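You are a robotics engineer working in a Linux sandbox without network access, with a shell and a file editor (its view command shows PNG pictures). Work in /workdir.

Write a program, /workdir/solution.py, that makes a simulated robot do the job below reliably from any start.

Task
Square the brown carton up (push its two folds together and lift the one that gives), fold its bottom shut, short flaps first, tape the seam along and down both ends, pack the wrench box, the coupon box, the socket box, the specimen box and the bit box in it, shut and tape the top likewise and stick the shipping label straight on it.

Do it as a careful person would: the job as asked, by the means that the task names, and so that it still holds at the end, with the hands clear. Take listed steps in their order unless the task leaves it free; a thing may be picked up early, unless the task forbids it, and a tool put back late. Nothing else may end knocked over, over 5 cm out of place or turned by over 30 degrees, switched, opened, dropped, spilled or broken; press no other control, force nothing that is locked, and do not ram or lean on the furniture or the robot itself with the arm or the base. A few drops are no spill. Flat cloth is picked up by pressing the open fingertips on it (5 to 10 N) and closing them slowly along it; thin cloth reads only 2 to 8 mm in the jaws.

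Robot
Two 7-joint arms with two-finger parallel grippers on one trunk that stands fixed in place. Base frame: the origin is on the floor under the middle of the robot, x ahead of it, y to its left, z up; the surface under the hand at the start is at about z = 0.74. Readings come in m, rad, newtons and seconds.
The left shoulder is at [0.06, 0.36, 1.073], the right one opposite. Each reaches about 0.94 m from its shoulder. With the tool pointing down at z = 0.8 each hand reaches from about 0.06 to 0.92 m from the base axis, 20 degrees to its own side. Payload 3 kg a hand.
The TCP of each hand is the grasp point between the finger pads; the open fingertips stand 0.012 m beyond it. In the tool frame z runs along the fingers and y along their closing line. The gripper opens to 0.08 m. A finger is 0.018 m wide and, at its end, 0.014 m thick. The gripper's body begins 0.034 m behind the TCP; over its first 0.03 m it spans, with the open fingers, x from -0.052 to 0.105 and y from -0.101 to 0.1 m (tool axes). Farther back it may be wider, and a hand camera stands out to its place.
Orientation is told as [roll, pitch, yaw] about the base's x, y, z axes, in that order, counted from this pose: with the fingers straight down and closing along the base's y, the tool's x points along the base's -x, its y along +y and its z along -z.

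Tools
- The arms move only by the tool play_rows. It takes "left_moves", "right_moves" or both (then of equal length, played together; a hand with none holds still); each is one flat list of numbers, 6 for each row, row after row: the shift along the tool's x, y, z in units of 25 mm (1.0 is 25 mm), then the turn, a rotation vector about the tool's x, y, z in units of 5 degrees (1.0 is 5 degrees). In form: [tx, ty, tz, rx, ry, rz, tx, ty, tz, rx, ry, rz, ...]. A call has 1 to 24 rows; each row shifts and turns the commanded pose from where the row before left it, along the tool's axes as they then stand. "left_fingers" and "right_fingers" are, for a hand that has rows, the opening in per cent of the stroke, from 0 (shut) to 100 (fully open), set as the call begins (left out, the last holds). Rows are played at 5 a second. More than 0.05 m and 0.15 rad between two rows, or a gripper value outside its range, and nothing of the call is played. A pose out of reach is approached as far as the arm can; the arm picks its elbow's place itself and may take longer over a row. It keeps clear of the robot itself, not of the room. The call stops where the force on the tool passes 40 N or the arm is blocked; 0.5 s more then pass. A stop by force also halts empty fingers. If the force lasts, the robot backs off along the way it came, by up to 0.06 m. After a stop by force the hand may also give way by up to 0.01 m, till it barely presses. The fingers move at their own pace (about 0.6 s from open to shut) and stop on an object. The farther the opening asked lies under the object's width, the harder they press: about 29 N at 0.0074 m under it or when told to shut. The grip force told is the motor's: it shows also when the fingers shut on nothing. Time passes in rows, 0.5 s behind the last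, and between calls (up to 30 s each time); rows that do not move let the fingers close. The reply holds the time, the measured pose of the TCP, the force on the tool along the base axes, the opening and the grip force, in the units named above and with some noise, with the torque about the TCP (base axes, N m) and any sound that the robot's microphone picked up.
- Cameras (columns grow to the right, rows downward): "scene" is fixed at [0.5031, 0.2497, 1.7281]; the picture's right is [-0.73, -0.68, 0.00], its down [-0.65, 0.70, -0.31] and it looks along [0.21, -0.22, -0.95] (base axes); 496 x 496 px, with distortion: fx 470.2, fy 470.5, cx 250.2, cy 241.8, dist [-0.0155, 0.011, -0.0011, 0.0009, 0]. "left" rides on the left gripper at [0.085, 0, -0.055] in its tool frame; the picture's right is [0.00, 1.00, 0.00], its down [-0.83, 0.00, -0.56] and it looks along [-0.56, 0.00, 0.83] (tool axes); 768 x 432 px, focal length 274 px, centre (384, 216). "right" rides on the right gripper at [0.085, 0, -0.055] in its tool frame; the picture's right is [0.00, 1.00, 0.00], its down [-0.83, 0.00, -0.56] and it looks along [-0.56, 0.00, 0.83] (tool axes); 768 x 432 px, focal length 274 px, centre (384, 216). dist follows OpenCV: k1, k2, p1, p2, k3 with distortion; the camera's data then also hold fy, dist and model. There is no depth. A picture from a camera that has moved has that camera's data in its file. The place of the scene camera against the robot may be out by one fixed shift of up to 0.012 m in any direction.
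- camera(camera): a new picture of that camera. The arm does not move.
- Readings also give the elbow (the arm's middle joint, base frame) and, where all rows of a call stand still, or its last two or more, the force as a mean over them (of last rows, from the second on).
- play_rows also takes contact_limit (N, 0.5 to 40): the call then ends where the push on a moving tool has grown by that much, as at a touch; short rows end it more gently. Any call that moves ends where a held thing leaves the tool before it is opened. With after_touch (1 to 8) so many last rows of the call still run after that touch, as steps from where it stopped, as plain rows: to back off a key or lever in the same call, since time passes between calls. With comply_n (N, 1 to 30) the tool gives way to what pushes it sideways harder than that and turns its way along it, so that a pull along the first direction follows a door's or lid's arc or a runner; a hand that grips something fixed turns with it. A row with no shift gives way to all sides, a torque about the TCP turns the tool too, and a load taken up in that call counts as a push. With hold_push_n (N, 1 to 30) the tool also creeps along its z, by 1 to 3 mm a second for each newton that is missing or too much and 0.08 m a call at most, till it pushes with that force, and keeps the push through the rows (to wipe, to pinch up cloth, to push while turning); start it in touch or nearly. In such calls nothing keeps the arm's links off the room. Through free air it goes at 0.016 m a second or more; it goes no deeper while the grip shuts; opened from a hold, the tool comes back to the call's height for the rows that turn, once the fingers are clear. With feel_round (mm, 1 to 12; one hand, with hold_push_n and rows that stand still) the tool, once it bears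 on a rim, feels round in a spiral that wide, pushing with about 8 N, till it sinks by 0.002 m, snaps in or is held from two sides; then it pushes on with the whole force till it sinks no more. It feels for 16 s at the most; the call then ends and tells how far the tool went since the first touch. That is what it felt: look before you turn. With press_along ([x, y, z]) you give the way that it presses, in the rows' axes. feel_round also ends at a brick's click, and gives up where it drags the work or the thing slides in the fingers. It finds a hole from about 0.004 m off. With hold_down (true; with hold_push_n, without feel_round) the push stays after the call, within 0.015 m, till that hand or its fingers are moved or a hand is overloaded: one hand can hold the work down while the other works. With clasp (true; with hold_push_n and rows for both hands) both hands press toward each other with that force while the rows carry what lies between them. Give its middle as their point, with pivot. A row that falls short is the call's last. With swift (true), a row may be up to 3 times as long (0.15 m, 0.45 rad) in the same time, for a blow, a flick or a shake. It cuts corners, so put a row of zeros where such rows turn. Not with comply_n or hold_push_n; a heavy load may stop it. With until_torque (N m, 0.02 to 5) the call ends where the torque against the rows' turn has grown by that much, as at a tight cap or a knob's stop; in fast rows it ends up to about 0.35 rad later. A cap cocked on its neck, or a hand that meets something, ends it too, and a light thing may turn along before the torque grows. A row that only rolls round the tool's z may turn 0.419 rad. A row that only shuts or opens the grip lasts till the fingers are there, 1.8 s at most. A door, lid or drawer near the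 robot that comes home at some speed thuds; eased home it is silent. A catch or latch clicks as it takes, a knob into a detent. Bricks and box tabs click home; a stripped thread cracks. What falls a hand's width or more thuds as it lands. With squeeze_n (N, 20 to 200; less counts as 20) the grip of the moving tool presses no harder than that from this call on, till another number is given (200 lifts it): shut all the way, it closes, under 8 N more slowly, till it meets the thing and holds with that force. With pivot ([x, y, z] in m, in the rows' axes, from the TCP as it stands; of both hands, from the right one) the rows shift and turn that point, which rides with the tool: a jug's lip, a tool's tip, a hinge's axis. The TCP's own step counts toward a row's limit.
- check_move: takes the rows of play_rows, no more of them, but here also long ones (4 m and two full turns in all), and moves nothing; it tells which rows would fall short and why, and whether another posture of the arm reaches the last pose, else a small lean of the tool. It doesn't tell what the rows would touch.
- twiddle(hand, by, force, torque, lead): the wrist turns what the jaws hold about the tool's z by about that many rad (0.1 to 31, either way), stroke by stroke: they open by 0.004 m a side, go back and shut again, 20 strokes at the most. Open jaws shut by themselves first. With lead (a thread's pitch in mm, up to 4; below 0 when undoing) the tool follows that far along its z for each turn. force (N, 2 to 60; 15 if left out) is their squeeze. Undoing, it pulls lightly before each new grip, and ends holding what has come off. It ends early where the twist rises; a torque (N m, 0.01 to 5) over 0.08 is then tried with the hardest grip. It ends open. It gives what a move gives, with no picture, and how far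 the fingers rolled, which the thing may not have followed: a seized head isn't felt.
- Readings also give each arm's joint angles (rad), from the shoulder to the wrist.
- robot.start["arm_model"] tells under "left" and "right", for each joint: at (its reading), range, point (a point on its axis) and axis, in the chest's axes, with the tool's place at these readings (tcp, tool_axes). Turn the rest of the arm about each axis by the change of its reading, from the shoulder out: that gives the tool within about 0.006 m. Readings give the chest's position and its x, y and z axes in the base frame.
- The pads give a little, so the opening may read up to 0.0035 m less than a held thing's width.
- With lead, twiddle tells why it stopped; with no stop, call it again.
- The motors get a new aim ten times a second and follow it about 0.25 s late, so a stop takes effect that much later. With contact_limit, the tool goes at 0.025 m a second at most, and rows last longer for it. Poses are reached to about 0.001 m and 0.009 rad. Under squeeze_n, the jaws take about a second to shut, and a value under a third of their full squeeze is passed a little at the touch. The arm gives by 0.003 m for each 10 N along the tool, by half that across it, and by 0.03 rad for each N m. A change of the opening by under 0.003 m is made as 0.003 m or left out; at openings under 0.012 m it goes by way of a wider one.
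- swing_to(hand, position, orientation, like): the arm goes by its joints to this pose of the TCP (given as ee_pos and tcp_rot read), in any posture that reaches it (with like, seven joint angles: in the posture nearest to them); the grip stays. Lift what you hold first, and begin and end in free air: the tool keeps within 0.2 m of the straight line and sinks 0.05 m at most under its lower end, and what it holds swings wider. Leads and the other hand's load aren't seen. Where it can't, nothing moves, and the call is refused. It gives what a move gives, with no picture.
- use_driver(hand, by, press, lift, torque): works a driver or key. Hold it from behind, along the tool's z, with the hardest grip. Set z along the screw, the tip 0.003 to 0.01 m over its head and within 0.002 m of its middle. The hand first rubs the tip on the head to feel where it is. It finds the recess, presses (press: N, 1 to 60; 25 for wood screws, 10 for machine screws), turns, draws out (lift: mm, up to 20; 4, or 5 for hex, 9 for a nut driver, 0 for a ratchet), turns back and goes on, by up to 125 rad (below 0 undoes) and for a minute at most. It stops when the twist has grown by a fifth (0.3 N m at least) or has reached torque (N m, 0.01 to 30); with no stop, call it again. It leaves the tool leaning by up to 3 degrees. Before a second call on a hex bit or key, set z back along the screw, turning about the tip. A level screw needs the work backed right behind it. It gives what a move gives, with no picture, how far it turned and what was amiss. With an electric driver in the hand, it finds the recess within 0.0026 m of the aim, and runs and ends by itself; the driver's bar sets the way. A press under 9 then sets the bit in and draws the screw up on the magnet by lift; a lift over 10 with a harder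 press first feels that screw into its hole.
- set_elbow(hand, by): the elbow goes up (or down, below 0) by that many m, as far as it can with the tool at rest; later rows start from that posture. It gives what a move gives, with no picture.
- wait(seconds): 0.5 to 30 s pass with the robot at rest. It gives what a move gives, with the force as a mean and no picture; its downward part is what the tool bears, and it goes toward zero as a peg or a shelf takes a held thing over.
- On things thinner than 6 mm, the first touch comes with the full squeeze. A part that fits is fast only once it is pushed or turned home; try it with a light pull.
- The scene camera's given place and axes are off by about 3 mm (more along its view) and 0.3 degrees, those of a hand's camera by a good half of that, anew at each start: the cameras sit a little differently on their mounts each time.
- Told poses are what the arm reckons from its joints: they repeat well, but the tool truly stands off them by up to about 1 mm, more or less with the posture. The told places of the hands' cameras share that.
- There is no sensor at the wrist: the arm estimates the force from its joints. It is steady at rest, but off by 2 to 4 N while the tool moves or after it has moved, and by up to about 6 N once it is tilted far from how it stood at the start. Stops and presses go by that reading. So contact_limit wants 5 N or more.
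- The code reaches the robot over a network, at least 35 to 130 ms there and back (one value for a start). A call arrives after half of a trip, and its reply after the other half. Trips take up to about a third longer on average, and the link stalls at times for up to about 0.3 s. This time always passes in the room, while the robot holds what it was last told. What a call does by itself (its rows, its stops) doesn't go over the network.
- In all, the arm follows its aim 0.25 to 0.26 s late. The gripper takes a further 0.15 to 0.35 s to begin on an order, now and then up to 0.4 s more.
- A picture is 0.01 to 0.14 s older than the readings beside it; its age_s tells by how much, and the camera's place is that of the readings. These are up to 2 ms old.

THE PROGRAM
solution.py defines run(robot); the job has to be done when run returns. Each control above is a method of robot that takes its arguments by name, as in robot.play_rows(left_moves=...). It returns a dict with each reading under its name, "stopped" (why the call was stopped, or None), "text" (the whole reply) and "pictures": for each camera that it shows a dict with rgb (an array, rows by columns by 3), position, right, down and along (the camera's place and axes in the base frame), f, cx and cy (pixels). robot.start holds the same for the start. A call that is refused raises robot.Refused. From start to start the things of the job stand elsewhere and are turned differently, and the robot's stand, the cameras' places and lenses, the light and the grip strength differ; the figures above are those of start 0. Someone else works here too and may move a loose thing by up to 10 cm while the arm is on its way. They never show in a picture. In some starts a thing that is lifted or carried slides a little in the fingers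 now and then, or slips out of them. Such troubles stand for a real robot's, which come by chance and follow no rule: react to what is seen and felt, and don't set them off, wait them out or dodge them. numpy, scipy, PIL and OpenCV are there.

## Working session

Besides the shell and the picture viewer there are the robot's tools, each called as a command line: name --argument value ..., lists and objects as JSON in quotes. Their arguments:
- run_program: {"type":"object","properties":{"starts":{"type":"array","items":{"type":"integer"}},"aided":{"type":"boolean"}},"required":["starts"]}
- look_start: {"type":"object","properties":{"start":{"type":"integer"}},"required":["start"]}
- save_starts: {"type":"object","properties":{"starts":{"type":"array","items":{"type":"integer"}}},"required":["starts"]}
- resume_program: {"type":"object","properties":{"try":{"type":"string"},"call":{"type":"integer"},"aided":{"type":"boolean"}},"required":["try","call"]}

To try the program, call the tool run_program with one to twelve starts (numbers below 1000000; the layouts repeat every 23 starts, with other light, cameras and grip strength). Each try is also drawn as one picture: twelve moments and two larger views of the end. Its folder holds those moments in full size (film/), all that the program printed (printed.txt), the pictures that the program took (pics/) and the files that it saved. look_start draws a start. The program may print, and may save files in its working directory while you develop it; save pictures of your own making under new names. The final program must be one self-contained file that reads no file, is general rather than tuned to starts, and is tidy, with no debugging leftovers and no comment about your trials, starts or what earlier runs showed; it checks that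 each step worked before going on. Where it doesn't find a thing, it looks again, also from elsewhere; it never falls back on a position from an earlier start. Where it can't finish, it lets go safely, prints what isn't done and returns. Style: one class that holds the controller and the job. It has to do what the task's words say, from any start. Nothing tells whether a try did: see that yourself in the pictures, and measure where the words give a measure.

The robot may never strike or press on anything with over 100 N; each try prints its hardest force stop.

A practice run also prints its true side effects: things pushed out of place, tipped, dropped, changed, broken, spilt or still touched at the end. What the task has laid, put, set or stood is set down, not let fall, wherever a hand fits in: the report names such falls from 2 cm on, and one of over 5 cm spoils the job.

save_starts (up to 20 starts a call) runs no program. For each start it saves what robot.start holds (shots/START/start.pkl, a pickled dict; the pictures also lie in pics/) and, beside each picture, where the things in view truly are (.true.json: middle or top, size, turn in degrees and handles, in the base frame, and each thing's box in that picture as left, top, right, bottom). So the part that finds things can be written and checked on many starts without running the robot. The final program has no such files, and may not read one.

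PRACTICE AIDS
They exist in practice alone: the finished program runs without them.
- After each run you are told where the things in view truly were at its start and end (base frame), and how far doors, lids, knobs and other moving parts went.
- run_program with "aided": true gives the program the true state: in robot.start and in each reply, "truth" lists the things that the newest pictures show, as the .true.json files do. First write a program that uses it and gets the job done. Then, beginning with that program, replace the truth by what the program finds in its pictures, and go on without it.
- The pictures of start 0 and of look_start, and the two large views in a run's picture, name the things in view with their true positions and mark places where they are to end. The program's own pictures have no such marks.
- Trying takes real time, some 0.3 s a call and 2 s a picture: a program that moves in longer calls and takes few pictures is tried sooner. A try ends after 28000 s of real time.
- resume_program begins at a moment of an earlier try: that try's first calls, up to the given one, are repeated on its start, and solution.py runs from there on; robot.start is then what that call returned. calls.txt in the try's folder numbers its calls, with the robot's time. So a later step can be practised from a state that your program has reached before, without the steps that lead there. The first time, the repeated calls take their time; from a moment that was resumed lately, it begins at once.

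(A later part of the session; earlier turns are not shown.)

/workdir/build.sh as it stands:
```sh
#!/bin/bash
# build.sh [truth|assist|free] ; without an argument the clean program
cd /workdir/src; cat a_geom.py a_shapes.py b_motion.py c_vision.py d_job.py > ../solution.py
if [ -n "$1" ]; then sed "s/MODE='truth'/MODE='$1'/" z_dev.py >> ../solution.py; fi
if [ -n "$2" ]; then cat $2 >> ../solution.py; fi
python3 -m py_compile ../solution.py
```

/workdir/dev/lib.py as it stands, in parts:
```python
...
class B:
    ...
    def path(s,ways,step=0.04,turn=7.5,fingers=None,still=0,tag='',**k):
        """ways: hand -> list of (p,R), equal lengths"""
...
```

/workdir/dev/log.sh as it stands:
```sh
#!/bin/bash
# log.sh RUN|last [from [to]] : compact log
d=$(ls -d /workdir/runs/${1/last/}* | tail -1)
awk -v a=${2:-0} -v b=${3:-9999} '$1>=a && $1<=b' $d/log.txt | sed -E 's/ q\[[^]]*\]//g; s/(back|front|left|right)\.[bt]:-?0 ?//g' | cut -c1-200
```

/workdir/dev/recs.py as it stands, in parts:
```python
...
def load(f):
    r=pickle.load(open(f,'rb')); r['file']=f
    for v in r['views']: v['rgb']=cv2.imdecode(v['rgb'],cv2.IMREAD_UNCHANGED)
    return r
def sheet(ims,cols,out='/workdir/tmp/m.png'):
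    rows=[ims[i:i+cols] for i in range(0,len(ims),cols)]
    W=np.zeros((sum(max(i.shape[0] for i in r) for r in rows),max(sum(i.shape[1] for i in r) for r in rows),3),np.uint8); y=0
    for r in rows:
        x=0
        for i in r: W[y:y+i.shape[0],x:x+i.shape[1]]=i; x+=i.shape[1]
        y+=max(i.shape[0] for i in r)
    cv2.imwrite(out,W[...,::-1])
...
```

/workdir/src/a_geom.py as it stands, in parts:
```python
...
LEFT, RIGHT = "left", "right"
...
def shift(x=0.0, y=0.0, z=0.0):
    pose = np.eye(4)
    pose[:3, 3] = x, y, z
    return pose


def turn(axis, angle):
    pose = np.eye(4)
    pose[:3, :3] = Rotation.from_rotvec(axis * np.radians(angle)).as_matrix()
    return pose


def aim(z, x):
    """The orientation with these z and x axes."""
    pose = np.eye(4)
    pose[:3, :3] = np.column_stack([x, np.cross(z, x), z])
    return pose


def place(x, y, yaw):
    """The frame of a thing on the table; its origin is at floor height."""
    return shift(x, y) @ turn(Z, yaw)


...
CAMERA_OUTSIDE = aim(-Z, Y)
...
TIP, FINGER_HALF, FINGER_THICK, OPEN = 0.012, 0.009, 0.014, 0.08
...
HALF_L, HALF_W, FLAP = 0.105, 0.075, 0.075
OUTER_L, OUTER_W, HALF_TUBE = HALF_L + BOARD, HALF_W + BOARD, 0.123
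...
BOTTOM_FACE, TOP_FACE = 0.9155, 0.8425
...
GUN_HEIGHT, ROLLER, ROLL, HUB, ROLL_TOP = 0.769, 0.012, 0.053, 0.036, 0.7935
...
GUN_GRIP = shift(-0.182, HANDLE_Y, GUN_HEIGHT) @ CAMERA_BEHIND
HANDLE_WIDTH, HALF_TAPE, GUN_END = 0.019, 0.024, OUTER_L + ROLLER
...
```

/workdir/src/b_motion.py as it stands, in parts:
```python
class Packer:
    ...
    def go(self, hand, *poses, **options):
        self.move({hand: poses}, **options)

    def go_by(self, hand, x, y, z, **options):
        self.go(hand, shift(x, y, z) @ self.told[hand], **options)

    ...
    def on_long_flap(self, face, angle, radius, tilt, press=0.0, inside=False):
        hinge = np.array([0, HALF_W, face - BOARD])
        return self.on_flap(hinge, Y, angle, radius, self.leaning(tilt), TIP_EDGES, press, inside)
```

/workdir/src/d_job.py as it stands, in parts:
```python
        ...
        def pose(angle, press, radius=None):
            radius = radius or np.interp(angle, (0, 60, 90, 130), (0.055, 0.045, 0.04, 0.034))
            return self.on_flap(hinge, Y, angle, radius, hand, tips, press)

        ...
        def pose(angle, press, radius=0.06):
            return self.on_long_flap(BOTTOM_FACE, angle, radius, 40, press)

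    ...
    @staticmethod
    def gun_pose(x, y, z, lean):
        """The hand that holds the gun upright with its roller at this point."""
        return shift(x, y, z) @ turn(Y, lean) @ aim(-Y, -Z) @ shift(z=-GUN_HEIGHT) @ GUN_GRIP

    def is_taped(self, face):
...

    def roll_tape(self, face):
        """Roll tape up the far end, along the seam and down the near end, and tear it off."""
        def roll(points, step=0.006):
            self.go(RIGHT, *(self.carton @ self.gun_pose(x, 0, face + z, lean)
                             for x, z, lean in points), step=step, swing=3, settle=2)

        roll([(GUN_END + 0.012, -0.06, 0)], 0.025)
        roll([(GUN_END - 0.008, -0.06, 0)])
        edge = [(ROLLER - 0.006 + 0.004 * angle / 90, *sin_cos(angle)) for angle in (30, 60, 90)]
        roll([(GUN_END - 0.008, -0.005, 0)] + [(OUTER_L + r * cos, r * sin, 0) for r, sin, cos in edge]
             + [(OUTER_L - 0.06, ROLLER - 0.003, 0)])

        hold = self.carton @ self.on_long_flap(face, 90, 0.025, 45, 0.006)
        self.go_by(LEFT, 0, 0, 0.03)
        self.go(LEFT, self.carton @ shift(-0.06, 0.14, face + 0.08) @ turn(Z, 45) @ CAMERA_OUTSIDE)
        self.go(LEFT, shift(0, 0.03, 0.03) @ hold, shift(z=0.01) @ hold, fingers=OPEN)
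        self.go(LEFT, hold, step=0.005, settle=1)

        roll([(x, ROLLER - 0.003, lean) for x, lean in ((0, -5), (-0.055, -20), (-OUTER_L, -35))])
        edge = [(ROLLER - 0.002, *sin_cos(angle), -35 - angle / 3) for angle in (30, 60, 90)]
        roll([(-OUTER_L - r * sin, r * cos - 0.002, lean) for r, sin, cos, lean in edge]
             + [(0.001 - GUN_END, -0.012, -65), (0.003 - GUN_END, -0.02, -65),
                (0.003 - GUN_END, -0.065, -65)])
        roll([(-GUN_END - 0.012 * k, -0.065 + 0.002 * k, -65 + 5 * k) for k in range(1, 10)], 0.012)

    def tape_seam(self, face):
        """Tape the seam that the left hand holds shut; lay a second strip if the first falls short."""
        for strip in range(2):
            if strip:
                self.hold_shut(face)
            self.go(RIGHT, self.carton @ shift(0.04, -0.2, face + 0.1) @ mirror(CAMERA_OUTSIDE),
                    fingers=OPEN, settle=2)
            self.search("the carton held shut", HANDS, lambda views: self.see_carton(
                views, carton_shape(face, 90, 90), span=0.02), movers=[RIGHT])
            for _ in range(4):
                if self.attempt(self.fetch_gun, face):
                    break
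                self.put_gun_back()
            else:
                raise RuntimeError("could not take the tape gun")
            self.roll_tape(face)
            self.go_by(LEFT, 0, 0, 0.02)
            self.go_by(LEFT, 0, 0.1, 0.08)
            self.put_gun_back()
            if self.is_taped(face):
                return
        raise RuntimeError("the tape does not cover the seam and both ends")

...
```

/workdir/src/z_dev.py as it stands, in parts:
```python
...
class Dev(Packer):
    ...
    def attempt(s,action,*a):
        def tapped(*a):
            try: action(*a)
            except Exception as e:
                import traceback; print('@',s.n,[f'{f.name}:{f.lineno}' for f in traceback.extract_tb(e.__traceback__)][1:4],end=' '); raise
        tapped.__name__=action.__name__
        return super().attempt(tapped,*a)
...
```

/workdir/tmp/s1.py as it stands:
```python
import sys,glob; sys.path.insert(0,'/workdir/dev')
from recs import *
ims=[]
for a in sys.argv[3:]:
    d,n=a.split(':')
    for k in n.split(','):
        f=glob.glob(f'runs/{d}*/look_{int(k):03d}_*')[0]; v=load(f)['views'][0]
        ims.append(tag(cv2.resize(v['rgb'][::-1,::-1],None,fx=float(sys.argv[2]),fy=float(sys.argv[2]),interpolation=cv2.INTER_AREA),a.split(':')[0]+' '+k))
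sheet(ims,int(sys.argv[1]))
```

View /workdir/tmp/m.png

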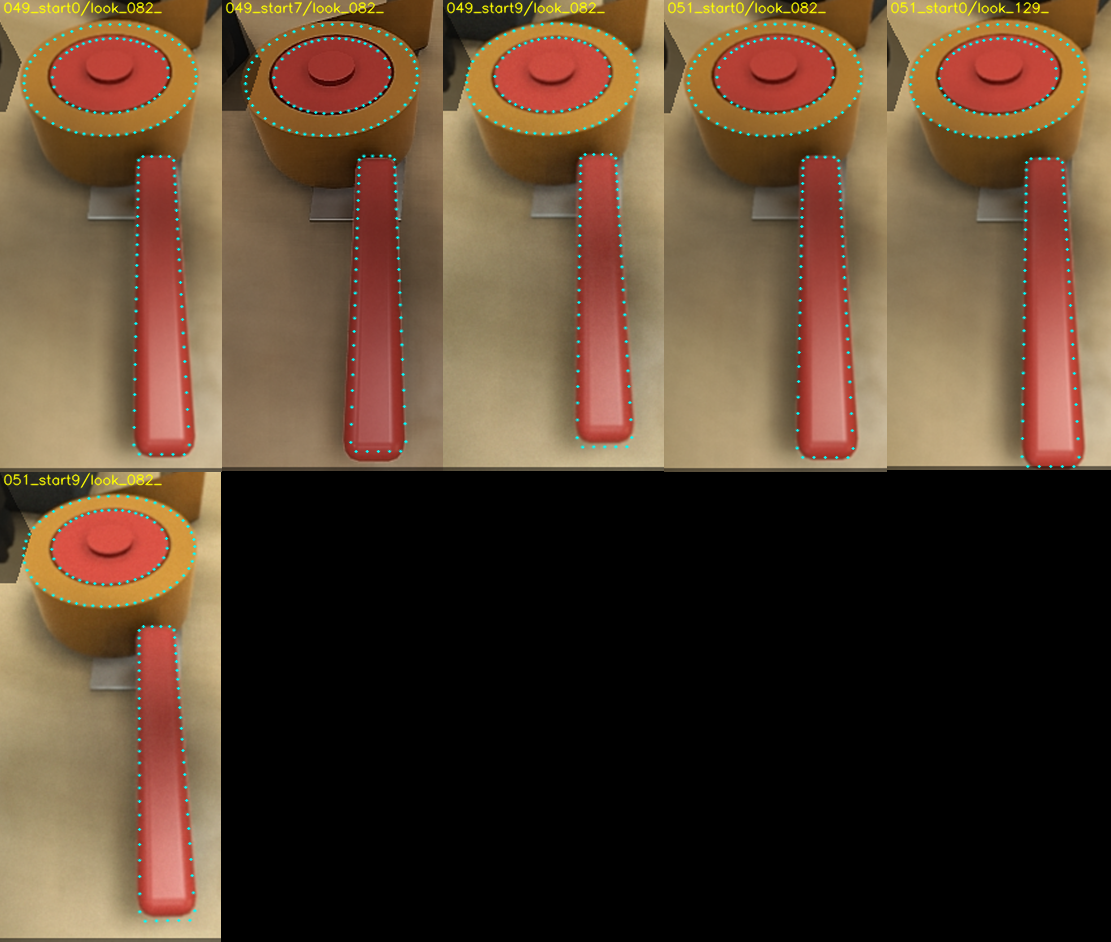

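```bash
cd /workdir && python3 - <<'E'
p='src/d_job.py'; s=open(p).read()
old=s[s.index('    def roll_tape(self, face):'):s.index('    def tape_seam(self, face):')]
new='''    def roll_tape(self, face):
        """Roll tape up the far end, along the seam and down the near end, and tear it off.

        The gun twists in the fingers if the roller catches on an edge, so it goes round the
        edges with clearance, and how far the roller stands out is felt on the top.
        """
        def roll(points, step=0.006):
            self.go(RIGHT, *(self.carton @ self.gun_pose(x, 0, face + z, lean, longer)
                             for x, z, lean in points), step=step, swing=3, settle=2)
            return self.pose(RIGHT)[2, 3] - self.told[RIGHT][2, 3]

        longer = 0.0
        roll([(GUN_END + 0.012, -0.06, 0)], 0.025)
        roll([(GUN_END - 0.008, -0.06, 0)])
        free = roll([(GUN_END - 0.008, ROLLER + 0.002, 0), (OUTER_L - 0.008, ROLLER + 0.005, 0)])
        for depth in (0.002, 0.005, 0.008, 0.011):
            give = roll([(OUTER_L - 0.008, ROLLER - depth, 0)], 0.004) - free
            if give > 0.0018:
                break
        longer = give - depth
        print(f"longer {longer*1e3:.1f}", end=" ")
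        on_top = ROLLER - 0.003
        roll([(OUTER_L - 0.012, on_top, 0), (OUTER_L - 0.06, on_top, 0)])

        hold = self.carton @ self.on_long_flap(face, 90, 0.025, 45, 0.006)
        self.go_by(LEFT, 0, 0, 0.03)
        self.go(LEFT, self.carton @ shift(-0.06, 0.14, face + 0.08) @ turn(Z, 45) @ CAMERA_OUTSIDE)
        self.go(LEFT, shift(0, 0.03, 0.03) @ hold, shift(z=0.01) @ hold, fingers=OPEN)
        self.go(LEFT, hold, step=0.005, settle=1)

        roll([(0, on_top, -5), (-0.055, on_top, -20), (-HALF_L, on_top, -35)])
        roll([(-GUN_END + 0.003, ROLLER - 0.004, -45), (-GUN_END - 0.003, 0.002, -55),
              (-GUN_END - 0.004, -0.008, -65), (0.004 - GUN_END, -0.013, -65)], 0.004)
        roll([(0.005 - GUN_END, -0.03, -65), (0.006 - GUN_END, -0.065, -65)])
        roll([(-GUN_END - 0.012 * k, -0.065 + 0.002 * k, -65 + 5 * k) for k in range(1, 10)], 0.012)

'''
s=s.replace(old,new)
s=s.replace('''    def gun_pose(x, y, z, lean):
        """The hand that holds the gun upright with its roller at this point."""
        return shift(x, y, z) @ turn(Y, lean) @ aim(-Y, -Z) @ shift(z=-GUN_HEIGHT) @ GUN_GRIP
''','''    def gun_pose(x, y, z, lean, longer=0.0):
        """The hand that holds the gun upright with its roller at this point."""
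        gun = shift(x, y, z) @ turn(Y, lean) @ aim(-Y, -Z)
        return gun @ shift(-longer, 0, -GUN_HEIGHT) @ GUN_GRIP
''')
open(p,'w').write(s)
E
cat > tmp/x1.py <<'E'
def run(robot):
    s=Dev(robot); s.carton=place(0.670,-0.060,1.3); s.gun=place(0.889,-0.5,9.6); s.label=place(0.893,-0.345,0)
    s.told[LEFT]=shift(z=-0.004)@s.told[LEFT]
    s.attempt(s.tape_seam,TOP_FACE) and s.attempt(s.stick_label)
E
./build.sh dev tmp/x1.py; sed -n '250,256p' runs/051_start9/calls.txt | cut -c1-100
```

```text
250 603.8 s play_rows
251 604.7 s play_rows
252 606.1 s play_rows
253 608.3 s play_rows
254 608.4 s camera
255 609.3 s camera
256 613.5 s play_rows
cat: tmp/x1.py: No such file or directory
```

resume_program --try "051_start9" --call 252 --aided true

```text
start 9: the program ran to its end; ended at 659 s after 12 calls; force stops 0; side effects: none; picture: runs/052_start9/film.png
truly, at the start (base frame, m): brown carton middle [0.72, -0.01, 0.742], turned -90.0 degrees; wrench box middle [0.755, 0.295, 0.751], turned 1.0 degrees; brown carton inside top [0.678, -0.01, 0.818], turned -90.0 degrees; coupon box middle [0.71, 0.195, 0.752], turned -92.0 degrees; socket box middle [0.625, 0.195, 0.756], turned -87.0 degrees; specimen box middle [0.79, 0.195, 0.755], turned -86.0 degrees; bit box middle [0.87, 0.195, 0.754], turned -93.0 degrees; shipping label middle [0.893, -0.345, 0.815], turned -90.0 degrees; brown carton back bottom flap middle [0.634, -0.16, 0.751], turned to 0.0 degrees (shut 90.0, open 0.0); brown carton back wall middle [0.72, -0.16, 0.751], turned to 178.0 degrees (shut 90.0, open 0.0); brown carton left bottom flap middle [0.638, 0.02, 0.748], turned to 0.0 degrees (shut 90.0, open 0.0); brown carton front bottom flap middle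 [0.634, -0.01, 0.742], turned to 0.0 degrees (shut 90.0, open 0.0); brown carton left wall middle [0.72, 0.02, 0.748], turned to 2.0 degrees (shut 90.0, open 0.0); brown carton back top flap middle [0.806, -0.16, 0.751], turned to 0.0 degrees (shut 90.0, open 0.0)
truly, at the end (base frame, m): brown carton middle [0.675, 0.032, 0.79], turned -6.0 degrees; wrench box middle [0.685, -0.075, 0.758], turned 174.0 degrees; brown carton inside top [0.666, -0.045, 0.748], turned -6.0 degrees; coupon box middle [0.623, -0.015, 0.759], turned 175.0 degrees; socket box middle [0.718, -0.03, 0.763], turned -6.0 degrees; specimen box middle [0.649, -0.072, 0.784], turned 174.0 degrees; bit box middle [0.71, -0.034, 0.793], turned -90.0 degrees; shipping label middle [0.893, -0.345, 0.815], turned -90.0 degrees; brown carton back top flap middle [0.663, -0.103, 0.871], turned to 29.6 degrees (shut 90.0, open 0.0); brown carton front top flap middle [0.674, 0.026, 0.876], turned to 9.1 degrees (shut 90.0, open 0.0); brown carton left top flap middle [0.599, -0.036, 0.84], turned to 81.9 degrees (shut 90.0, open 0.0); brown carton back wall middle [0.661, -0.122, 0.79], turned to 91.5 degrees (shut 90.0, open 0.0); brown carton right top flap middle [0.736, -0.053, 0.836], turned to 86.9 degrees (shut 90.0, open 0.0); brown carton left wall middle [0.562, -0.033, 0.79], turned to 88.5 degrees (shut 90.0, open 0.0); brown carton back bottom flap middle [0.666, -0.084, 0.742], turned to 90.0 degrees (shut 90.0, open 0.0); brown carton right bottom flap middle [0.736, -0.053, 0.745], turned to 89.7 degrees (shut 90.0, open 0.0)
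truly, parts that move: brown carton back bottom flap turns from 90 (shut) to 0 (open) degrees: 0 at the start, -2.2 to 90.4 on the way, 90 at the end; brown carton back wall turns from 90 (shut) to 0 (open) degrees: 178 at the start, 45 to 178 on the way, 91.5 at the end; brown carton left bottom flap turns from 90 (shut) to 0 (open) degrees: 0 at the start, 0 to 152.1 on the way, 89.7 at the end; brown carton front bottom flap turns from 90 (shut) to 0 (open) degrees: 0 at the start, 0 to 90.4 on the way, 90 at the end; brown carton left wall turns from 90 (shut) to 0 (open) degrees: 2 at the start, 2 to 135 on the way, 88.5 at the end; brown carton back top flap turns from 90 (shut) to 0 (open) degrees: 0 at the start, -141.1 to 90.1 on the way, 29.6 at the end; brown carton left top flap turns from 90 (shut) to 0 (open) degrees: 0 at the start, 0 to 116.2 on the way, 81.9 at the end; brown carton front top flap turns from 90 (shut) to 0 (open) degrees: 0 at the start, -144.9 to 90.1 on the way, 9.1 at the end
3 survey:600 carton NOT FOUND [10] [10]
3 survey:600 wrench NOT FOUND [31 9] [27 11] [8 18]
3 survey:600 coupon NOT FOUND [25 4] [26 3] [16 0]
3 survey:600 socket NOT FOUND [17 0] [23 0] [12 2]
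3 survey:600 specimen NOT FOUND [15 1] [25 0] [18 1]
3 survey:600 bit NOT FOUND [18 5] [11 34] [5 45]
6 survey:600 carton NOT FOUND [12] [12]
6 survey:600 wrench NOT FOUND [29 10] [29 10] [10 16]
6 survey:600 coupon NOT FOUND [24 6] [25 6] [20 1]
6 survey:600 socket NOT FOUND [17 2] [25 0] [14 2]
6 survey:600 specimen NOT FOUND [24 0] [26 0] [21 0]
6 survey:600 bit NOT FOUND [19 5] [12 28] [8 40]
9 survey:600 carton NOT FOUND [11] [11]
9 survey:600 wrench NOT FOUND [16 10] [15 10] [5 16]
9 survey:600 coupon NOT FOUND [16 5] [15 3] [12 0]
9 survey:600 socket NOT FOUND [16 2] [14 3] [13 2]
9 survey:600 specimen NOT FOUND [17 0] [12 0] [14 1]
9 survey:600 bit NOT FOUND [18 5] [13 30] [10 44]
12 survey:600 carton NOT FOUND [7] [7]
12 survey:600 wrench NOT FOUND [19 20] [13 14] [24 0]
12 survey:600 coupon NOT FOUND [25 0] [22 0] [27 0]
12 survey:600 socket NOT FOUND [25 2] [26 2] [26 2]
12 survey:600 specimen NOT FOUND [21 0] [23 0] [25 0]
12 survey:600 bit NOT FOUND [21 0] [25 0] [10 26]
@ 12 ['survey:602'] Trouble in survey: the flat carton, the wrench box, the coupon box, the socket box, the specimen box, the bit box: something is not to be seen
Not done: find the things, square the carton up, shut the bottom, tape the bottom, turn the carton upright, pack the boxes, shut the top, tape the top, stick the label on
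```

```bash
cd /workdir; dev/log.sh last | cut -c1-130 | grep -E "roll_tape|carton ok|label" | sed 's/ back.*//; s/heard: //'; python3 tmp/t1.py 052
```

```text
3 survey:600 label ok [39 75 28] [0.892 -0.344] 0.5 err [-1.0 0.5] 0.5d 
```

```bash
cd /workdir && sed -i 's|cat $2 >> ../solution.py|cat /workdir/$2 >> ../solution.py|; s|^#!/bin/bash|#!/bin/bash\nset -e|' build.sh && ./build.sh dev tmp/x1.py && tail -4 solution.py
```

```text
def run(robot):
    s=Dev(robot); s.carton=place(0.670,-0.060,1.3); s.gun=place(0.889,-0.5,9.6); s.label=place(0.893,-0.345,0)
    s.told[LEFT]=shift(z=-0.004)@s.told[LEFT]
    s.attempt(s.tape_seam,TOP_FACE) and s.attempt(s.stick_label)
```

resume_program --try "051_start9" --call 252 --aided true

```text
start 9: the program ran to its end; ended at 761 s after 75 calls; force stops 0; side effects: none; picture: runs/053_start9/film.png
truly, at the start (base frame, m): brown carton middle [0.72, -0.01, 0.742], turned -90.0 degrees; wrench box middle [0.755, 0.295, 0.751], turned 1.0 degrees; brown carton inside top [0.678, -0.01, 0.818], turned -90.0 degrees; coupon box middle [0.71, 0.195, 0.752], turned -92.0 degrees; socket box middle [0.625, 0.195, 0.756], turned -87.0 degrees; specimen box middle [0.79, 0.195, 0.755], turned -86.0 degrees; bit box middle [0.87, 0.195, 0.754], turned -93.0 degrees; shipping label middle [0.893, -0.345, 0.815], turned -90.0 degrees; brown carton back bottom flap middle [0.634, -0.16, 0.751], turned to 0.0 degrees (shut 90.0, open 0.0); brown carton back wall middle [0.72, -0.16, 0.751], turned to 178.0 degrees (shut 90.0, open 0.0); brown carton left bottom flap middle [0.638, 0.02, 0.748], turned to 0.0 degrees (shut 90.0, open 0.0); brown carton front bottom flap middle [0.634, -0.01, 0.742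], turned to 0.0 degrees (shut 90.0, open 0.0); brown carton left wall middle [0.72, 0.02, 0.748], turned to 2.0 degrees (shut 90.0, open 0.0); brown carton back top flap middle [0.806, -0.16, 0.751], turned to 0.0 degrees (shut 90.0, open 0.0)
truly, at the end (base frame, m): brown carton middle [0.669, 0.017, 0.79], turned 1.0 degrees; shipping label middle [0.677, -0.026, 0.84], turned -89.0 degrees; brown carton back top flap middle [0.675, -0.099, 0.838], turned to 89.9 degrees (shut 90.0, open 0.0); brown carton front top flap middle [0.67, -0.022, 0.838], turned to 90.0 degrees (shut 90.0, open 0.0); brown carton back wall middle [0.676, -0.137, 0.79], turned to 91.5 degrees (shut 90.0, open 0.0); brown carton left top flap middle [0.604, -0.06, 0.834], turned to 89.7 degrees (shut 90.0, open 0.0); brown carton right top flap middle [0.741, -0.06, 0.834], turned to 89.7 degrees (shut 90.0, open 0.0); brown carton left wall middle [0.566, -0.062, 0.79], turned to 88.5 degrees (shut 90.0, open 0.0); brown carton right wall middle [0.779, -0.058, 0.79], turned to 88.5 degrees (shut 90.0, open 0.0); red tape gun middle [0.742, -0.475, 0.769], turned 11.0 degrees; label feeder middle [0.927, -0.345, 0.777], turned -90.0 degrees
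truly, parts that move: brown carton back bottom flap turns from 90 (shut) to 0 (open) degrees: 0 at the start, 0 to 0 on the way, 0 at the end; brown carton back wall turns from 90 (shut) to 0 (open) degrees: 178 at the start, 91.5 to 178 on the way, 91.5 at the end; brown carton left bottom flap turns from 90 (shut) to 0 (open) degrees: 0 at the start, 0 to 0 on the way, 0 at the end; brown carton front bottom flap turns from 90 (shut) to 0 (open) degrees: 0 at the start, 0 to 0 on the way, 0 at the end; brown carton left wall turns from 90 (shut) to 0 (open) degrees: 2 at the start, 2 to 88.5 on the way, 88.5 at the end; brown carton back top flap turns from 90 (shut) to 0 (open) degrees: 0 at the start, 0 to 90.1 on the way, 89.9 at the end; brown carton left top flap turns from 90 (shut) to 0 (open) degrees: 89.7 at the start, 89.7 to 89.8 on the way, 89.7 at the end; brown carton front top flap turns from 90 (shut) to 0 (open) degrees: 89.9 at the start, 89.9 to 90.1 on the way, 90 at the end
m [44 153] m [44 157] longer 0.2
```

```bash
cd /workdir; dev/log.sh last | cut -c1-130 | grep -E "roll_tape|carton ok|label" | sed 's/ back.*//; s/heard: //'; python3 tmp/t1.py 053
```

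```text
3 tape_seam:972 carton ok [20] [0.672 -0.060] 1.3 moved [2 -1] err [-0.2 -0.5] -0.5d
15 roll_tape:941 636s r e[-0.7 0.9 -1.1] F[2 2 -4] g22.0
16 roll_tape:942 638s r e[1.5 -0.4 0.1] F[10 3 -3] g22.0 rip
17 roll_tape:943 642s r e[-0.3 0.7 -1.0] F[3 3 -4] g22.0 rip, snap, rip, rip
18 roll_tape:945 644s r e[-0.5 0.8 1.2] F[4 4 3] g22.0 rip
19 roll_tape:951 646s r e[-1.0 0.8 1.7] F[3 3 5] g22.0 rip, rip
20 roll_tape:954 648s l e[0.0 1.9 -2.8] F[0 1 -2] g59.8
21 roll_tape:955 650s l e[-0.5 1.0 -1.2] F[0 1 -1] g59.8
22 roll_tape:956 653s l e[0.1 2.4 -1.7] F[-0 1 -0] g79.6
23 roll_tape:957 654s l e[-0.5 1.8 3.3] F[-3 1 11] g79.9
24 roll_tape:959 659s r e[-0.3 0.0 2.9] F[4 1 8] g22.0 rip, rip, rip, rip
25 roll_tape:959 665s r e[-0.8 -0.7 1.0] F[3 3 3] g22.0 rip, rip, rip
26 roll_tape:960 670s r e[-0.7 -0.6 -1.0] F[2 4 -2] g22.0
27 roll_tape:960 674s r e[-1.9 -1.3 -0.7] F[-2 4 -4] g22.0 rip
28 roll_tape:962 676s r e[-3.0 -1.2 -1.1] F[-2 1 -3] g22.0 rip, snap, rip
29 roll_tape:963 681s r e[-0.9 -1.5 -0.2] F[2 3 -3] g22.0 snap
42 is_taped:916 carton ok [28] [0.674 -0.060] 0.6 moved [2 1] err [1.5 0.0] -0.9d
47 stick_label:1205 713s l e[-1.0 0.0 -0.1] F[0 1 -0] g79.6
48 stick_label:1210 715s r e[-0.7 0.3 0.2] F[-1 -2 2] g79.9
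49 stick_label:1211 look right
49 stick_label:1211 label ok [38 85 45] [0.893 -0.344] 0.0 moved [0 1] err [0.5 1.0] 0.0d 
50 stick_label:1212 718s r e[-0.4 0.3 0.9] F[-0 -0 4] g65.9
51 stick_label:1213 719s r e[-0.5 0.7 0.7] F[-0 1 3] g65.9
52 stick_label:1214 721s r e[1.0 1.0 5.4] F[2 2 9] g0.4
53 stick_label:1215 724s r e[0.2 0.4 0.8] F[-0 1 3] g0.4
54 stick_label:1216 726s r e[0.1 0.4 0.5] F[-2 1 4] g0.4
55 stick_label:1217 look right
56 stick_label:1226 729s r e[-0.8 -0.3 -1.1] F[-0 0 2] g0.4
57 stick_label:1227 730s r e[-1.1 0.2 -1.4] F[-2 -1 4] g0.4
58 stick_label:1228 735s r e[-0.4 -0.3 4.6] F[-0 2 15] g0.4
59 stick_label:1230 736s r e[-1.0 -0.2 -1.0] F[-2 1 3] g14.4
60 stick_label:1231 739s r e[-1.3 -0.7 -1.3] F[-1 -1 3] g14.4
61 stick_label:1232 741s r e[-1.2 -0.3 -1.6] F[-2 2 0] g14.4
62 stick_label:1233 look right
63 stick_label:1236 745s r e[-1.1 -0.2 -1.6] F[1 0 1] g20.5
64 stick_label:1237 747s r e[-1.2 -0.2 4.7] F[-1 -1 14] g20.2
65 stick_label:1238 748s r e[-1.8 -0.6 -1.7] F[-1 0 -0] g20.5
66 stick_label:1236 749s r e[-1.9 0.2 -1.4] F[0 2 2] g20.5
67 stick_label:1237 751s r e[-1.6 0.2 4.8] F[-6 -0 13] g20.2
68 stick_label:1238 752s r e[-1.7 -1.3 -1.6] F[-0 1 1] g20.5
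69 stick_label:1236 753s r e[-1.2 -1.0 -1.0] F[1 -0 1] g20.5
70 stick_label:1237 755s r e[-1.8 -0.2 4.6] F[-3 -4 14] g20.2
71 stick_label:1238 756s r e[-1.0 -0.7 -1.2] F[1 0 3] g20.5
72 stick_label:1239 757s r e[-1.3 0.5 -0.4] F[-0 2 1] g20.5
73 stick_label:1240 760s l e[-0.6 0.8 -0.4] F[0 2 -0] g79.6 r e[-0.9 0.5 0.1] F[1 0 2] g79.9
74 stick_label:1241 look left
75 stick_label:1241 look right
75 stick_label:1241 carton ok [26] [0.671 -0.060] 1.3 moved [-3 -1] err [-1.0 -0.5] -0.3d
053_start9/look_041_ [[0.38, 0.39, 0.42, 0.39, 0.44], [0.64, 0.59, 0.54, 0.49, 0.47]]
  end 180 [0.34, 0.35, 0.34, 0.35, 0.36, 0.38]
  end 0 [0.35, 0.34, 0.36, 0.35, 0.34, 0.33]
```

```bash
cd /workdir && python3 tmp/s1.py 2 0.9 053_start9:43,44,45,55,62,74,75,49 2>&1 | tail -1 ; ls runs/053_start9/*.pkl | sed 's/.*look_//' | tr '\n' ' '
```

```text
IndexError: list index out of range
002_tape_seam.pkl 003_tape_seam.pkl 006_fetch_gun.pkl 010_fetch_gun.pkl 014_fetch_gun.pkl 041_is_taped.pkl 042_is_taped.pkl 044_is_taped.pkl 045_is_taped.pkl 049_stick_label.pkl 055_stick_label.pkl 062_stick_label.pkl 074_stick_label.pkl 075_stick_label.pkl 
```

```bash
cd /workdir && python3 tmp/s1.py 2 0.9 053_start9:44,45,49,55,62,74
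```

```text
(no output)
```

View /workdir/tmp/m.png

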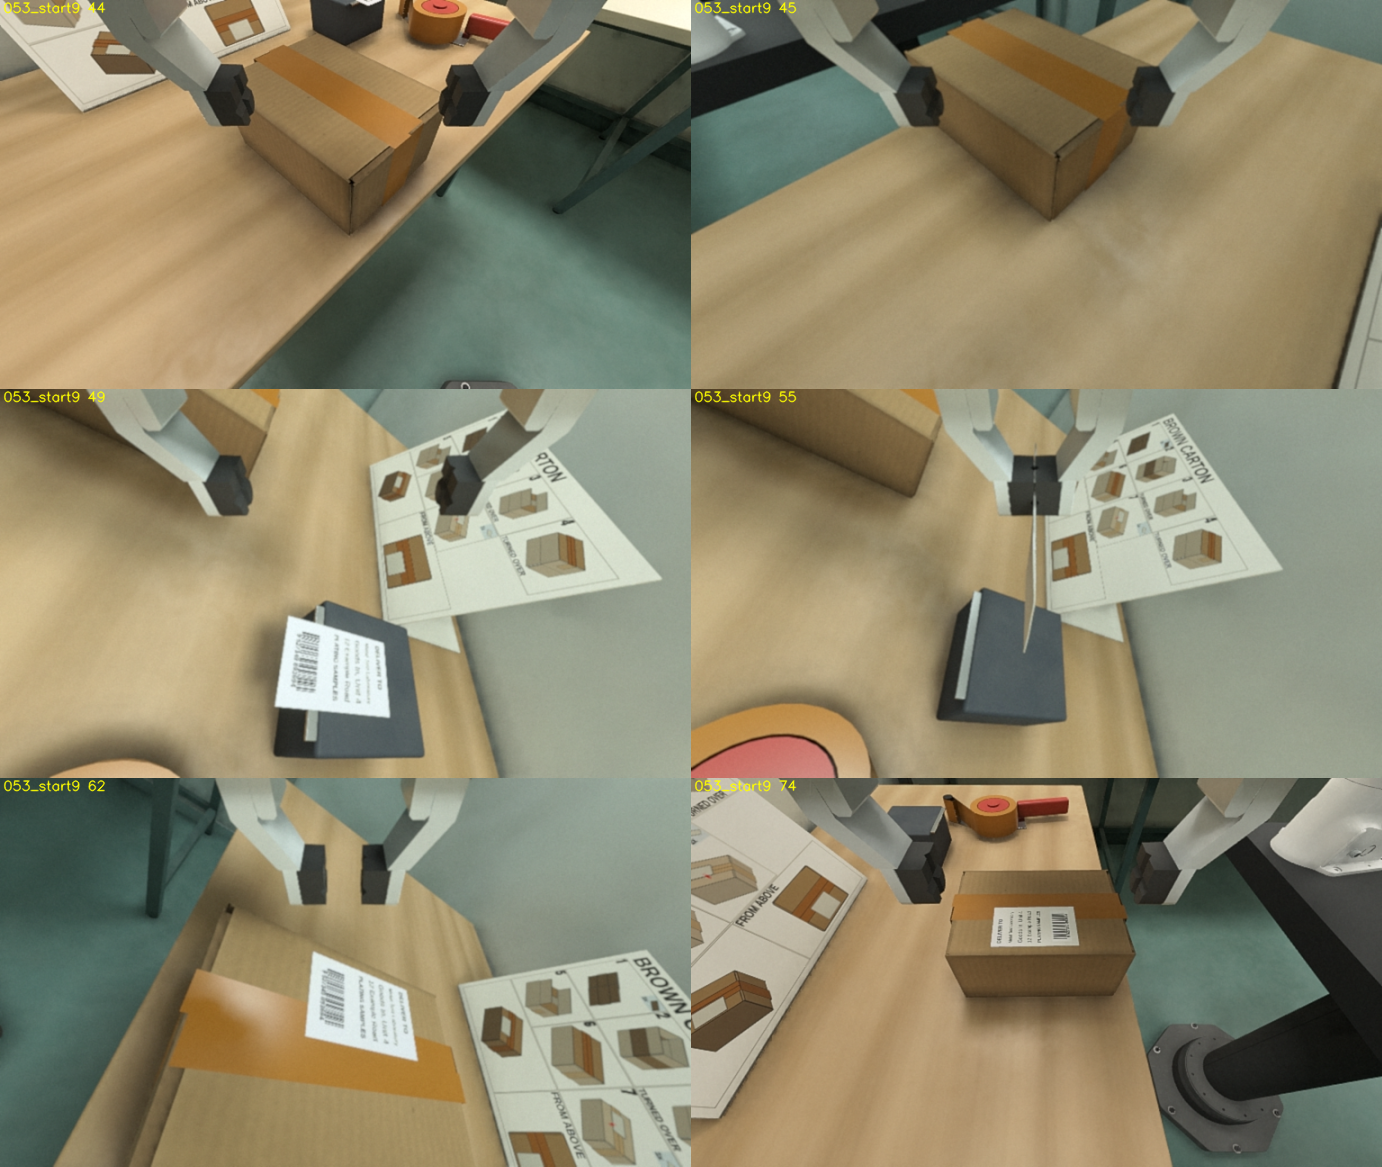

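```bash
cd /workdir && cat > tmp/s3.py <<'E'
import sys,glob; sys.path.insert(0,'/workdir/dev')
from recs import *
a=load(glob.glob('runs/053*/look_049*')[0])['views'][0]['rgb'][::-1,::-1]
b=load(glob.glob('runs/051_start9/look_140*')[0])['views'][0]['rgb'][::-1,::-1]
c=load(glob.glob('runs/051_start9/look_145*')[0])['views'][0]['rgb'][::-1,::-1]
sheet([cv2.resize(a[20:260,400:740],None,fx=2.2,fy=2.2,interpolation=cv2.INTER_CUBIC),cv2.resize(b[60:432,0:230],None,fx=2,fy=2,interpolation=cv2.INTER_CUBIC)],2)
E
python3 tmp/s3.py
```

```text
Traceback (most recent call last):
  File "/workdir/tmp/s3.py", line 4, in <module>
    b=load(glob.glob('runs/051_start9/look_140*')[0])['views'][0]['rgb'][::-1,::-1]
           ~~~~~~~~~~~~~~~~~~~~~~~~~~~~~~~~~~~~~~^^^
IndexError: list index out of range
```

View /workdir/tmp/m.png

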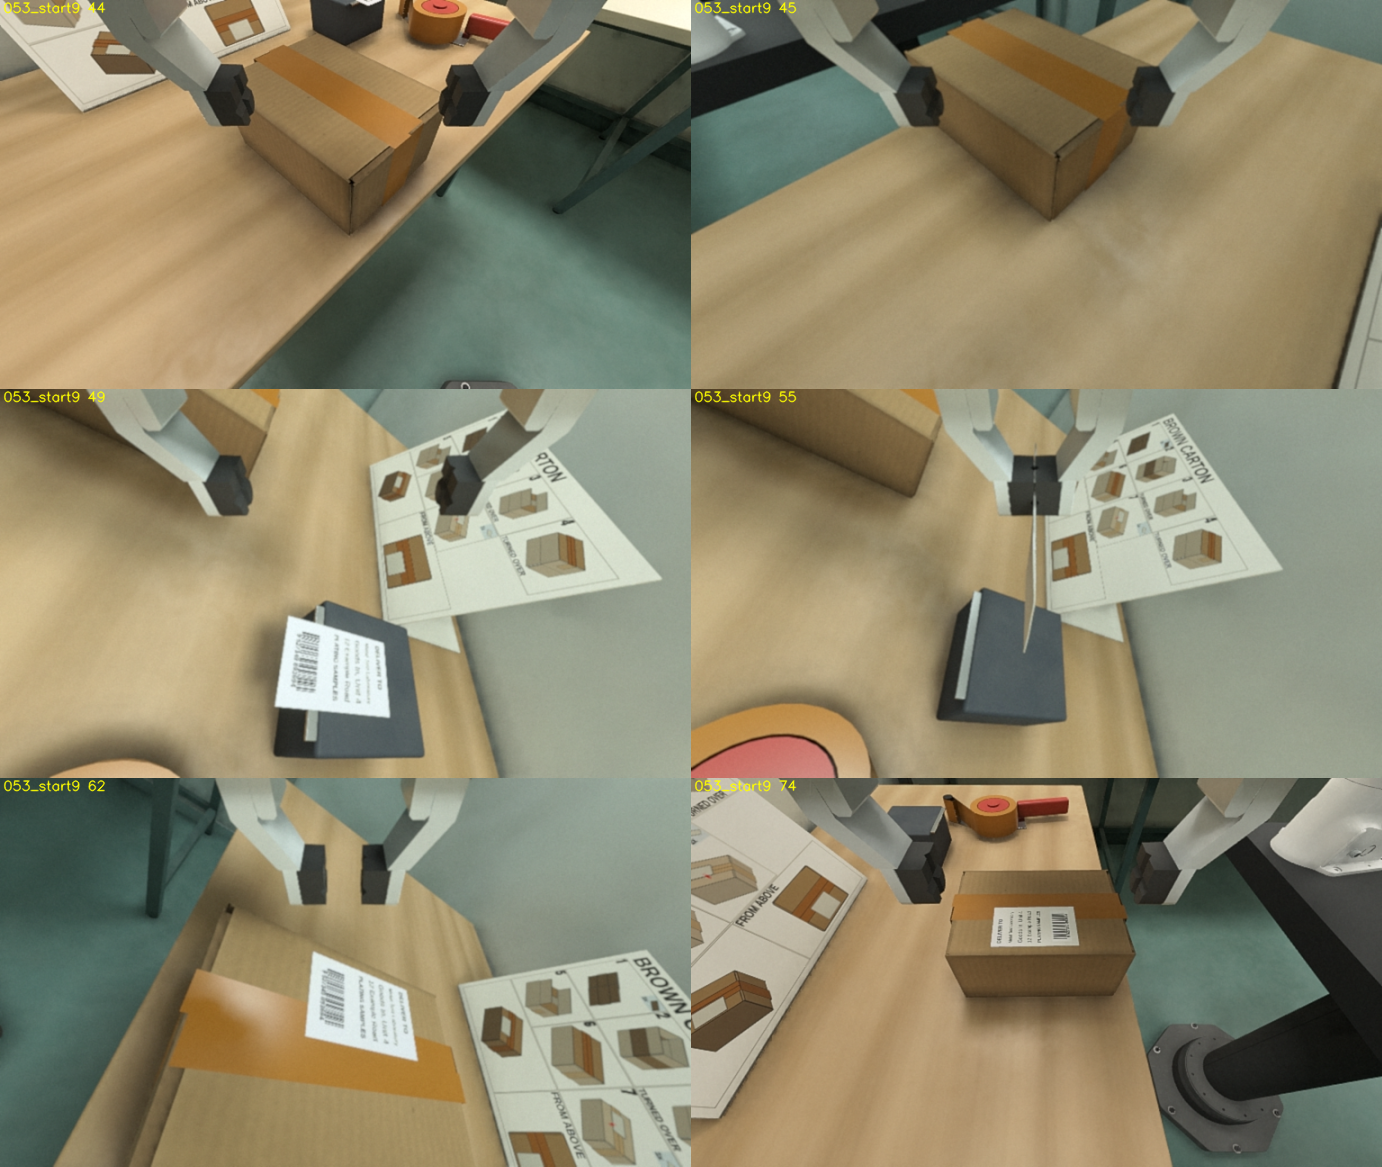

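```bash
cd /workdir && cat > tmp/s3.py <<'E'
import sys,glob; sys.path.insert(0,'/workdir/dev')
from recs import *
a=load(glob.glob('runs/053*/look_049*')[0])['views'][0]['rgb'][::-1,::-1]
b=load(glob.glob('runs/051_start9/look_230*')[0])['views'][0]['rgb'][::-1,::-1]
sheet([cv2.resize(a[20:260,400:740],None,fx=2,fy=2,interpolation=cv2.INTER_CUBIC),np.rot90(cv2.resize(b[0:400,0:240],None,fx=1.6,fy=2,interpolation=cv2.INTER_CUBIC),-1)],2)
E
python3 tmp/s3.py && echo ok
```

```text
ok
```

View /workdir/tmp/m.png

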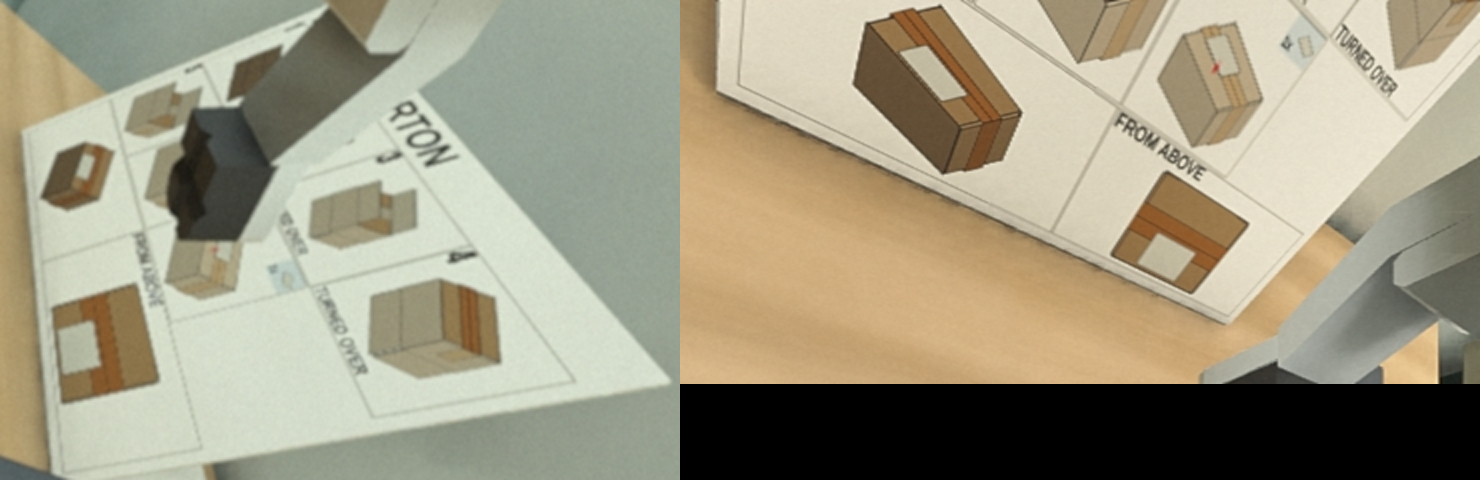

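```bash
cd /workdir && python3 -c "
from PIL import Image
i=Image.open('runs/053_start9/film.png'); print(i.size); w,h=i.size; i.crop((0,int(h*0.52),w,h)).save('tmp/m.png')"
```

```text
(1280, 1000)
```

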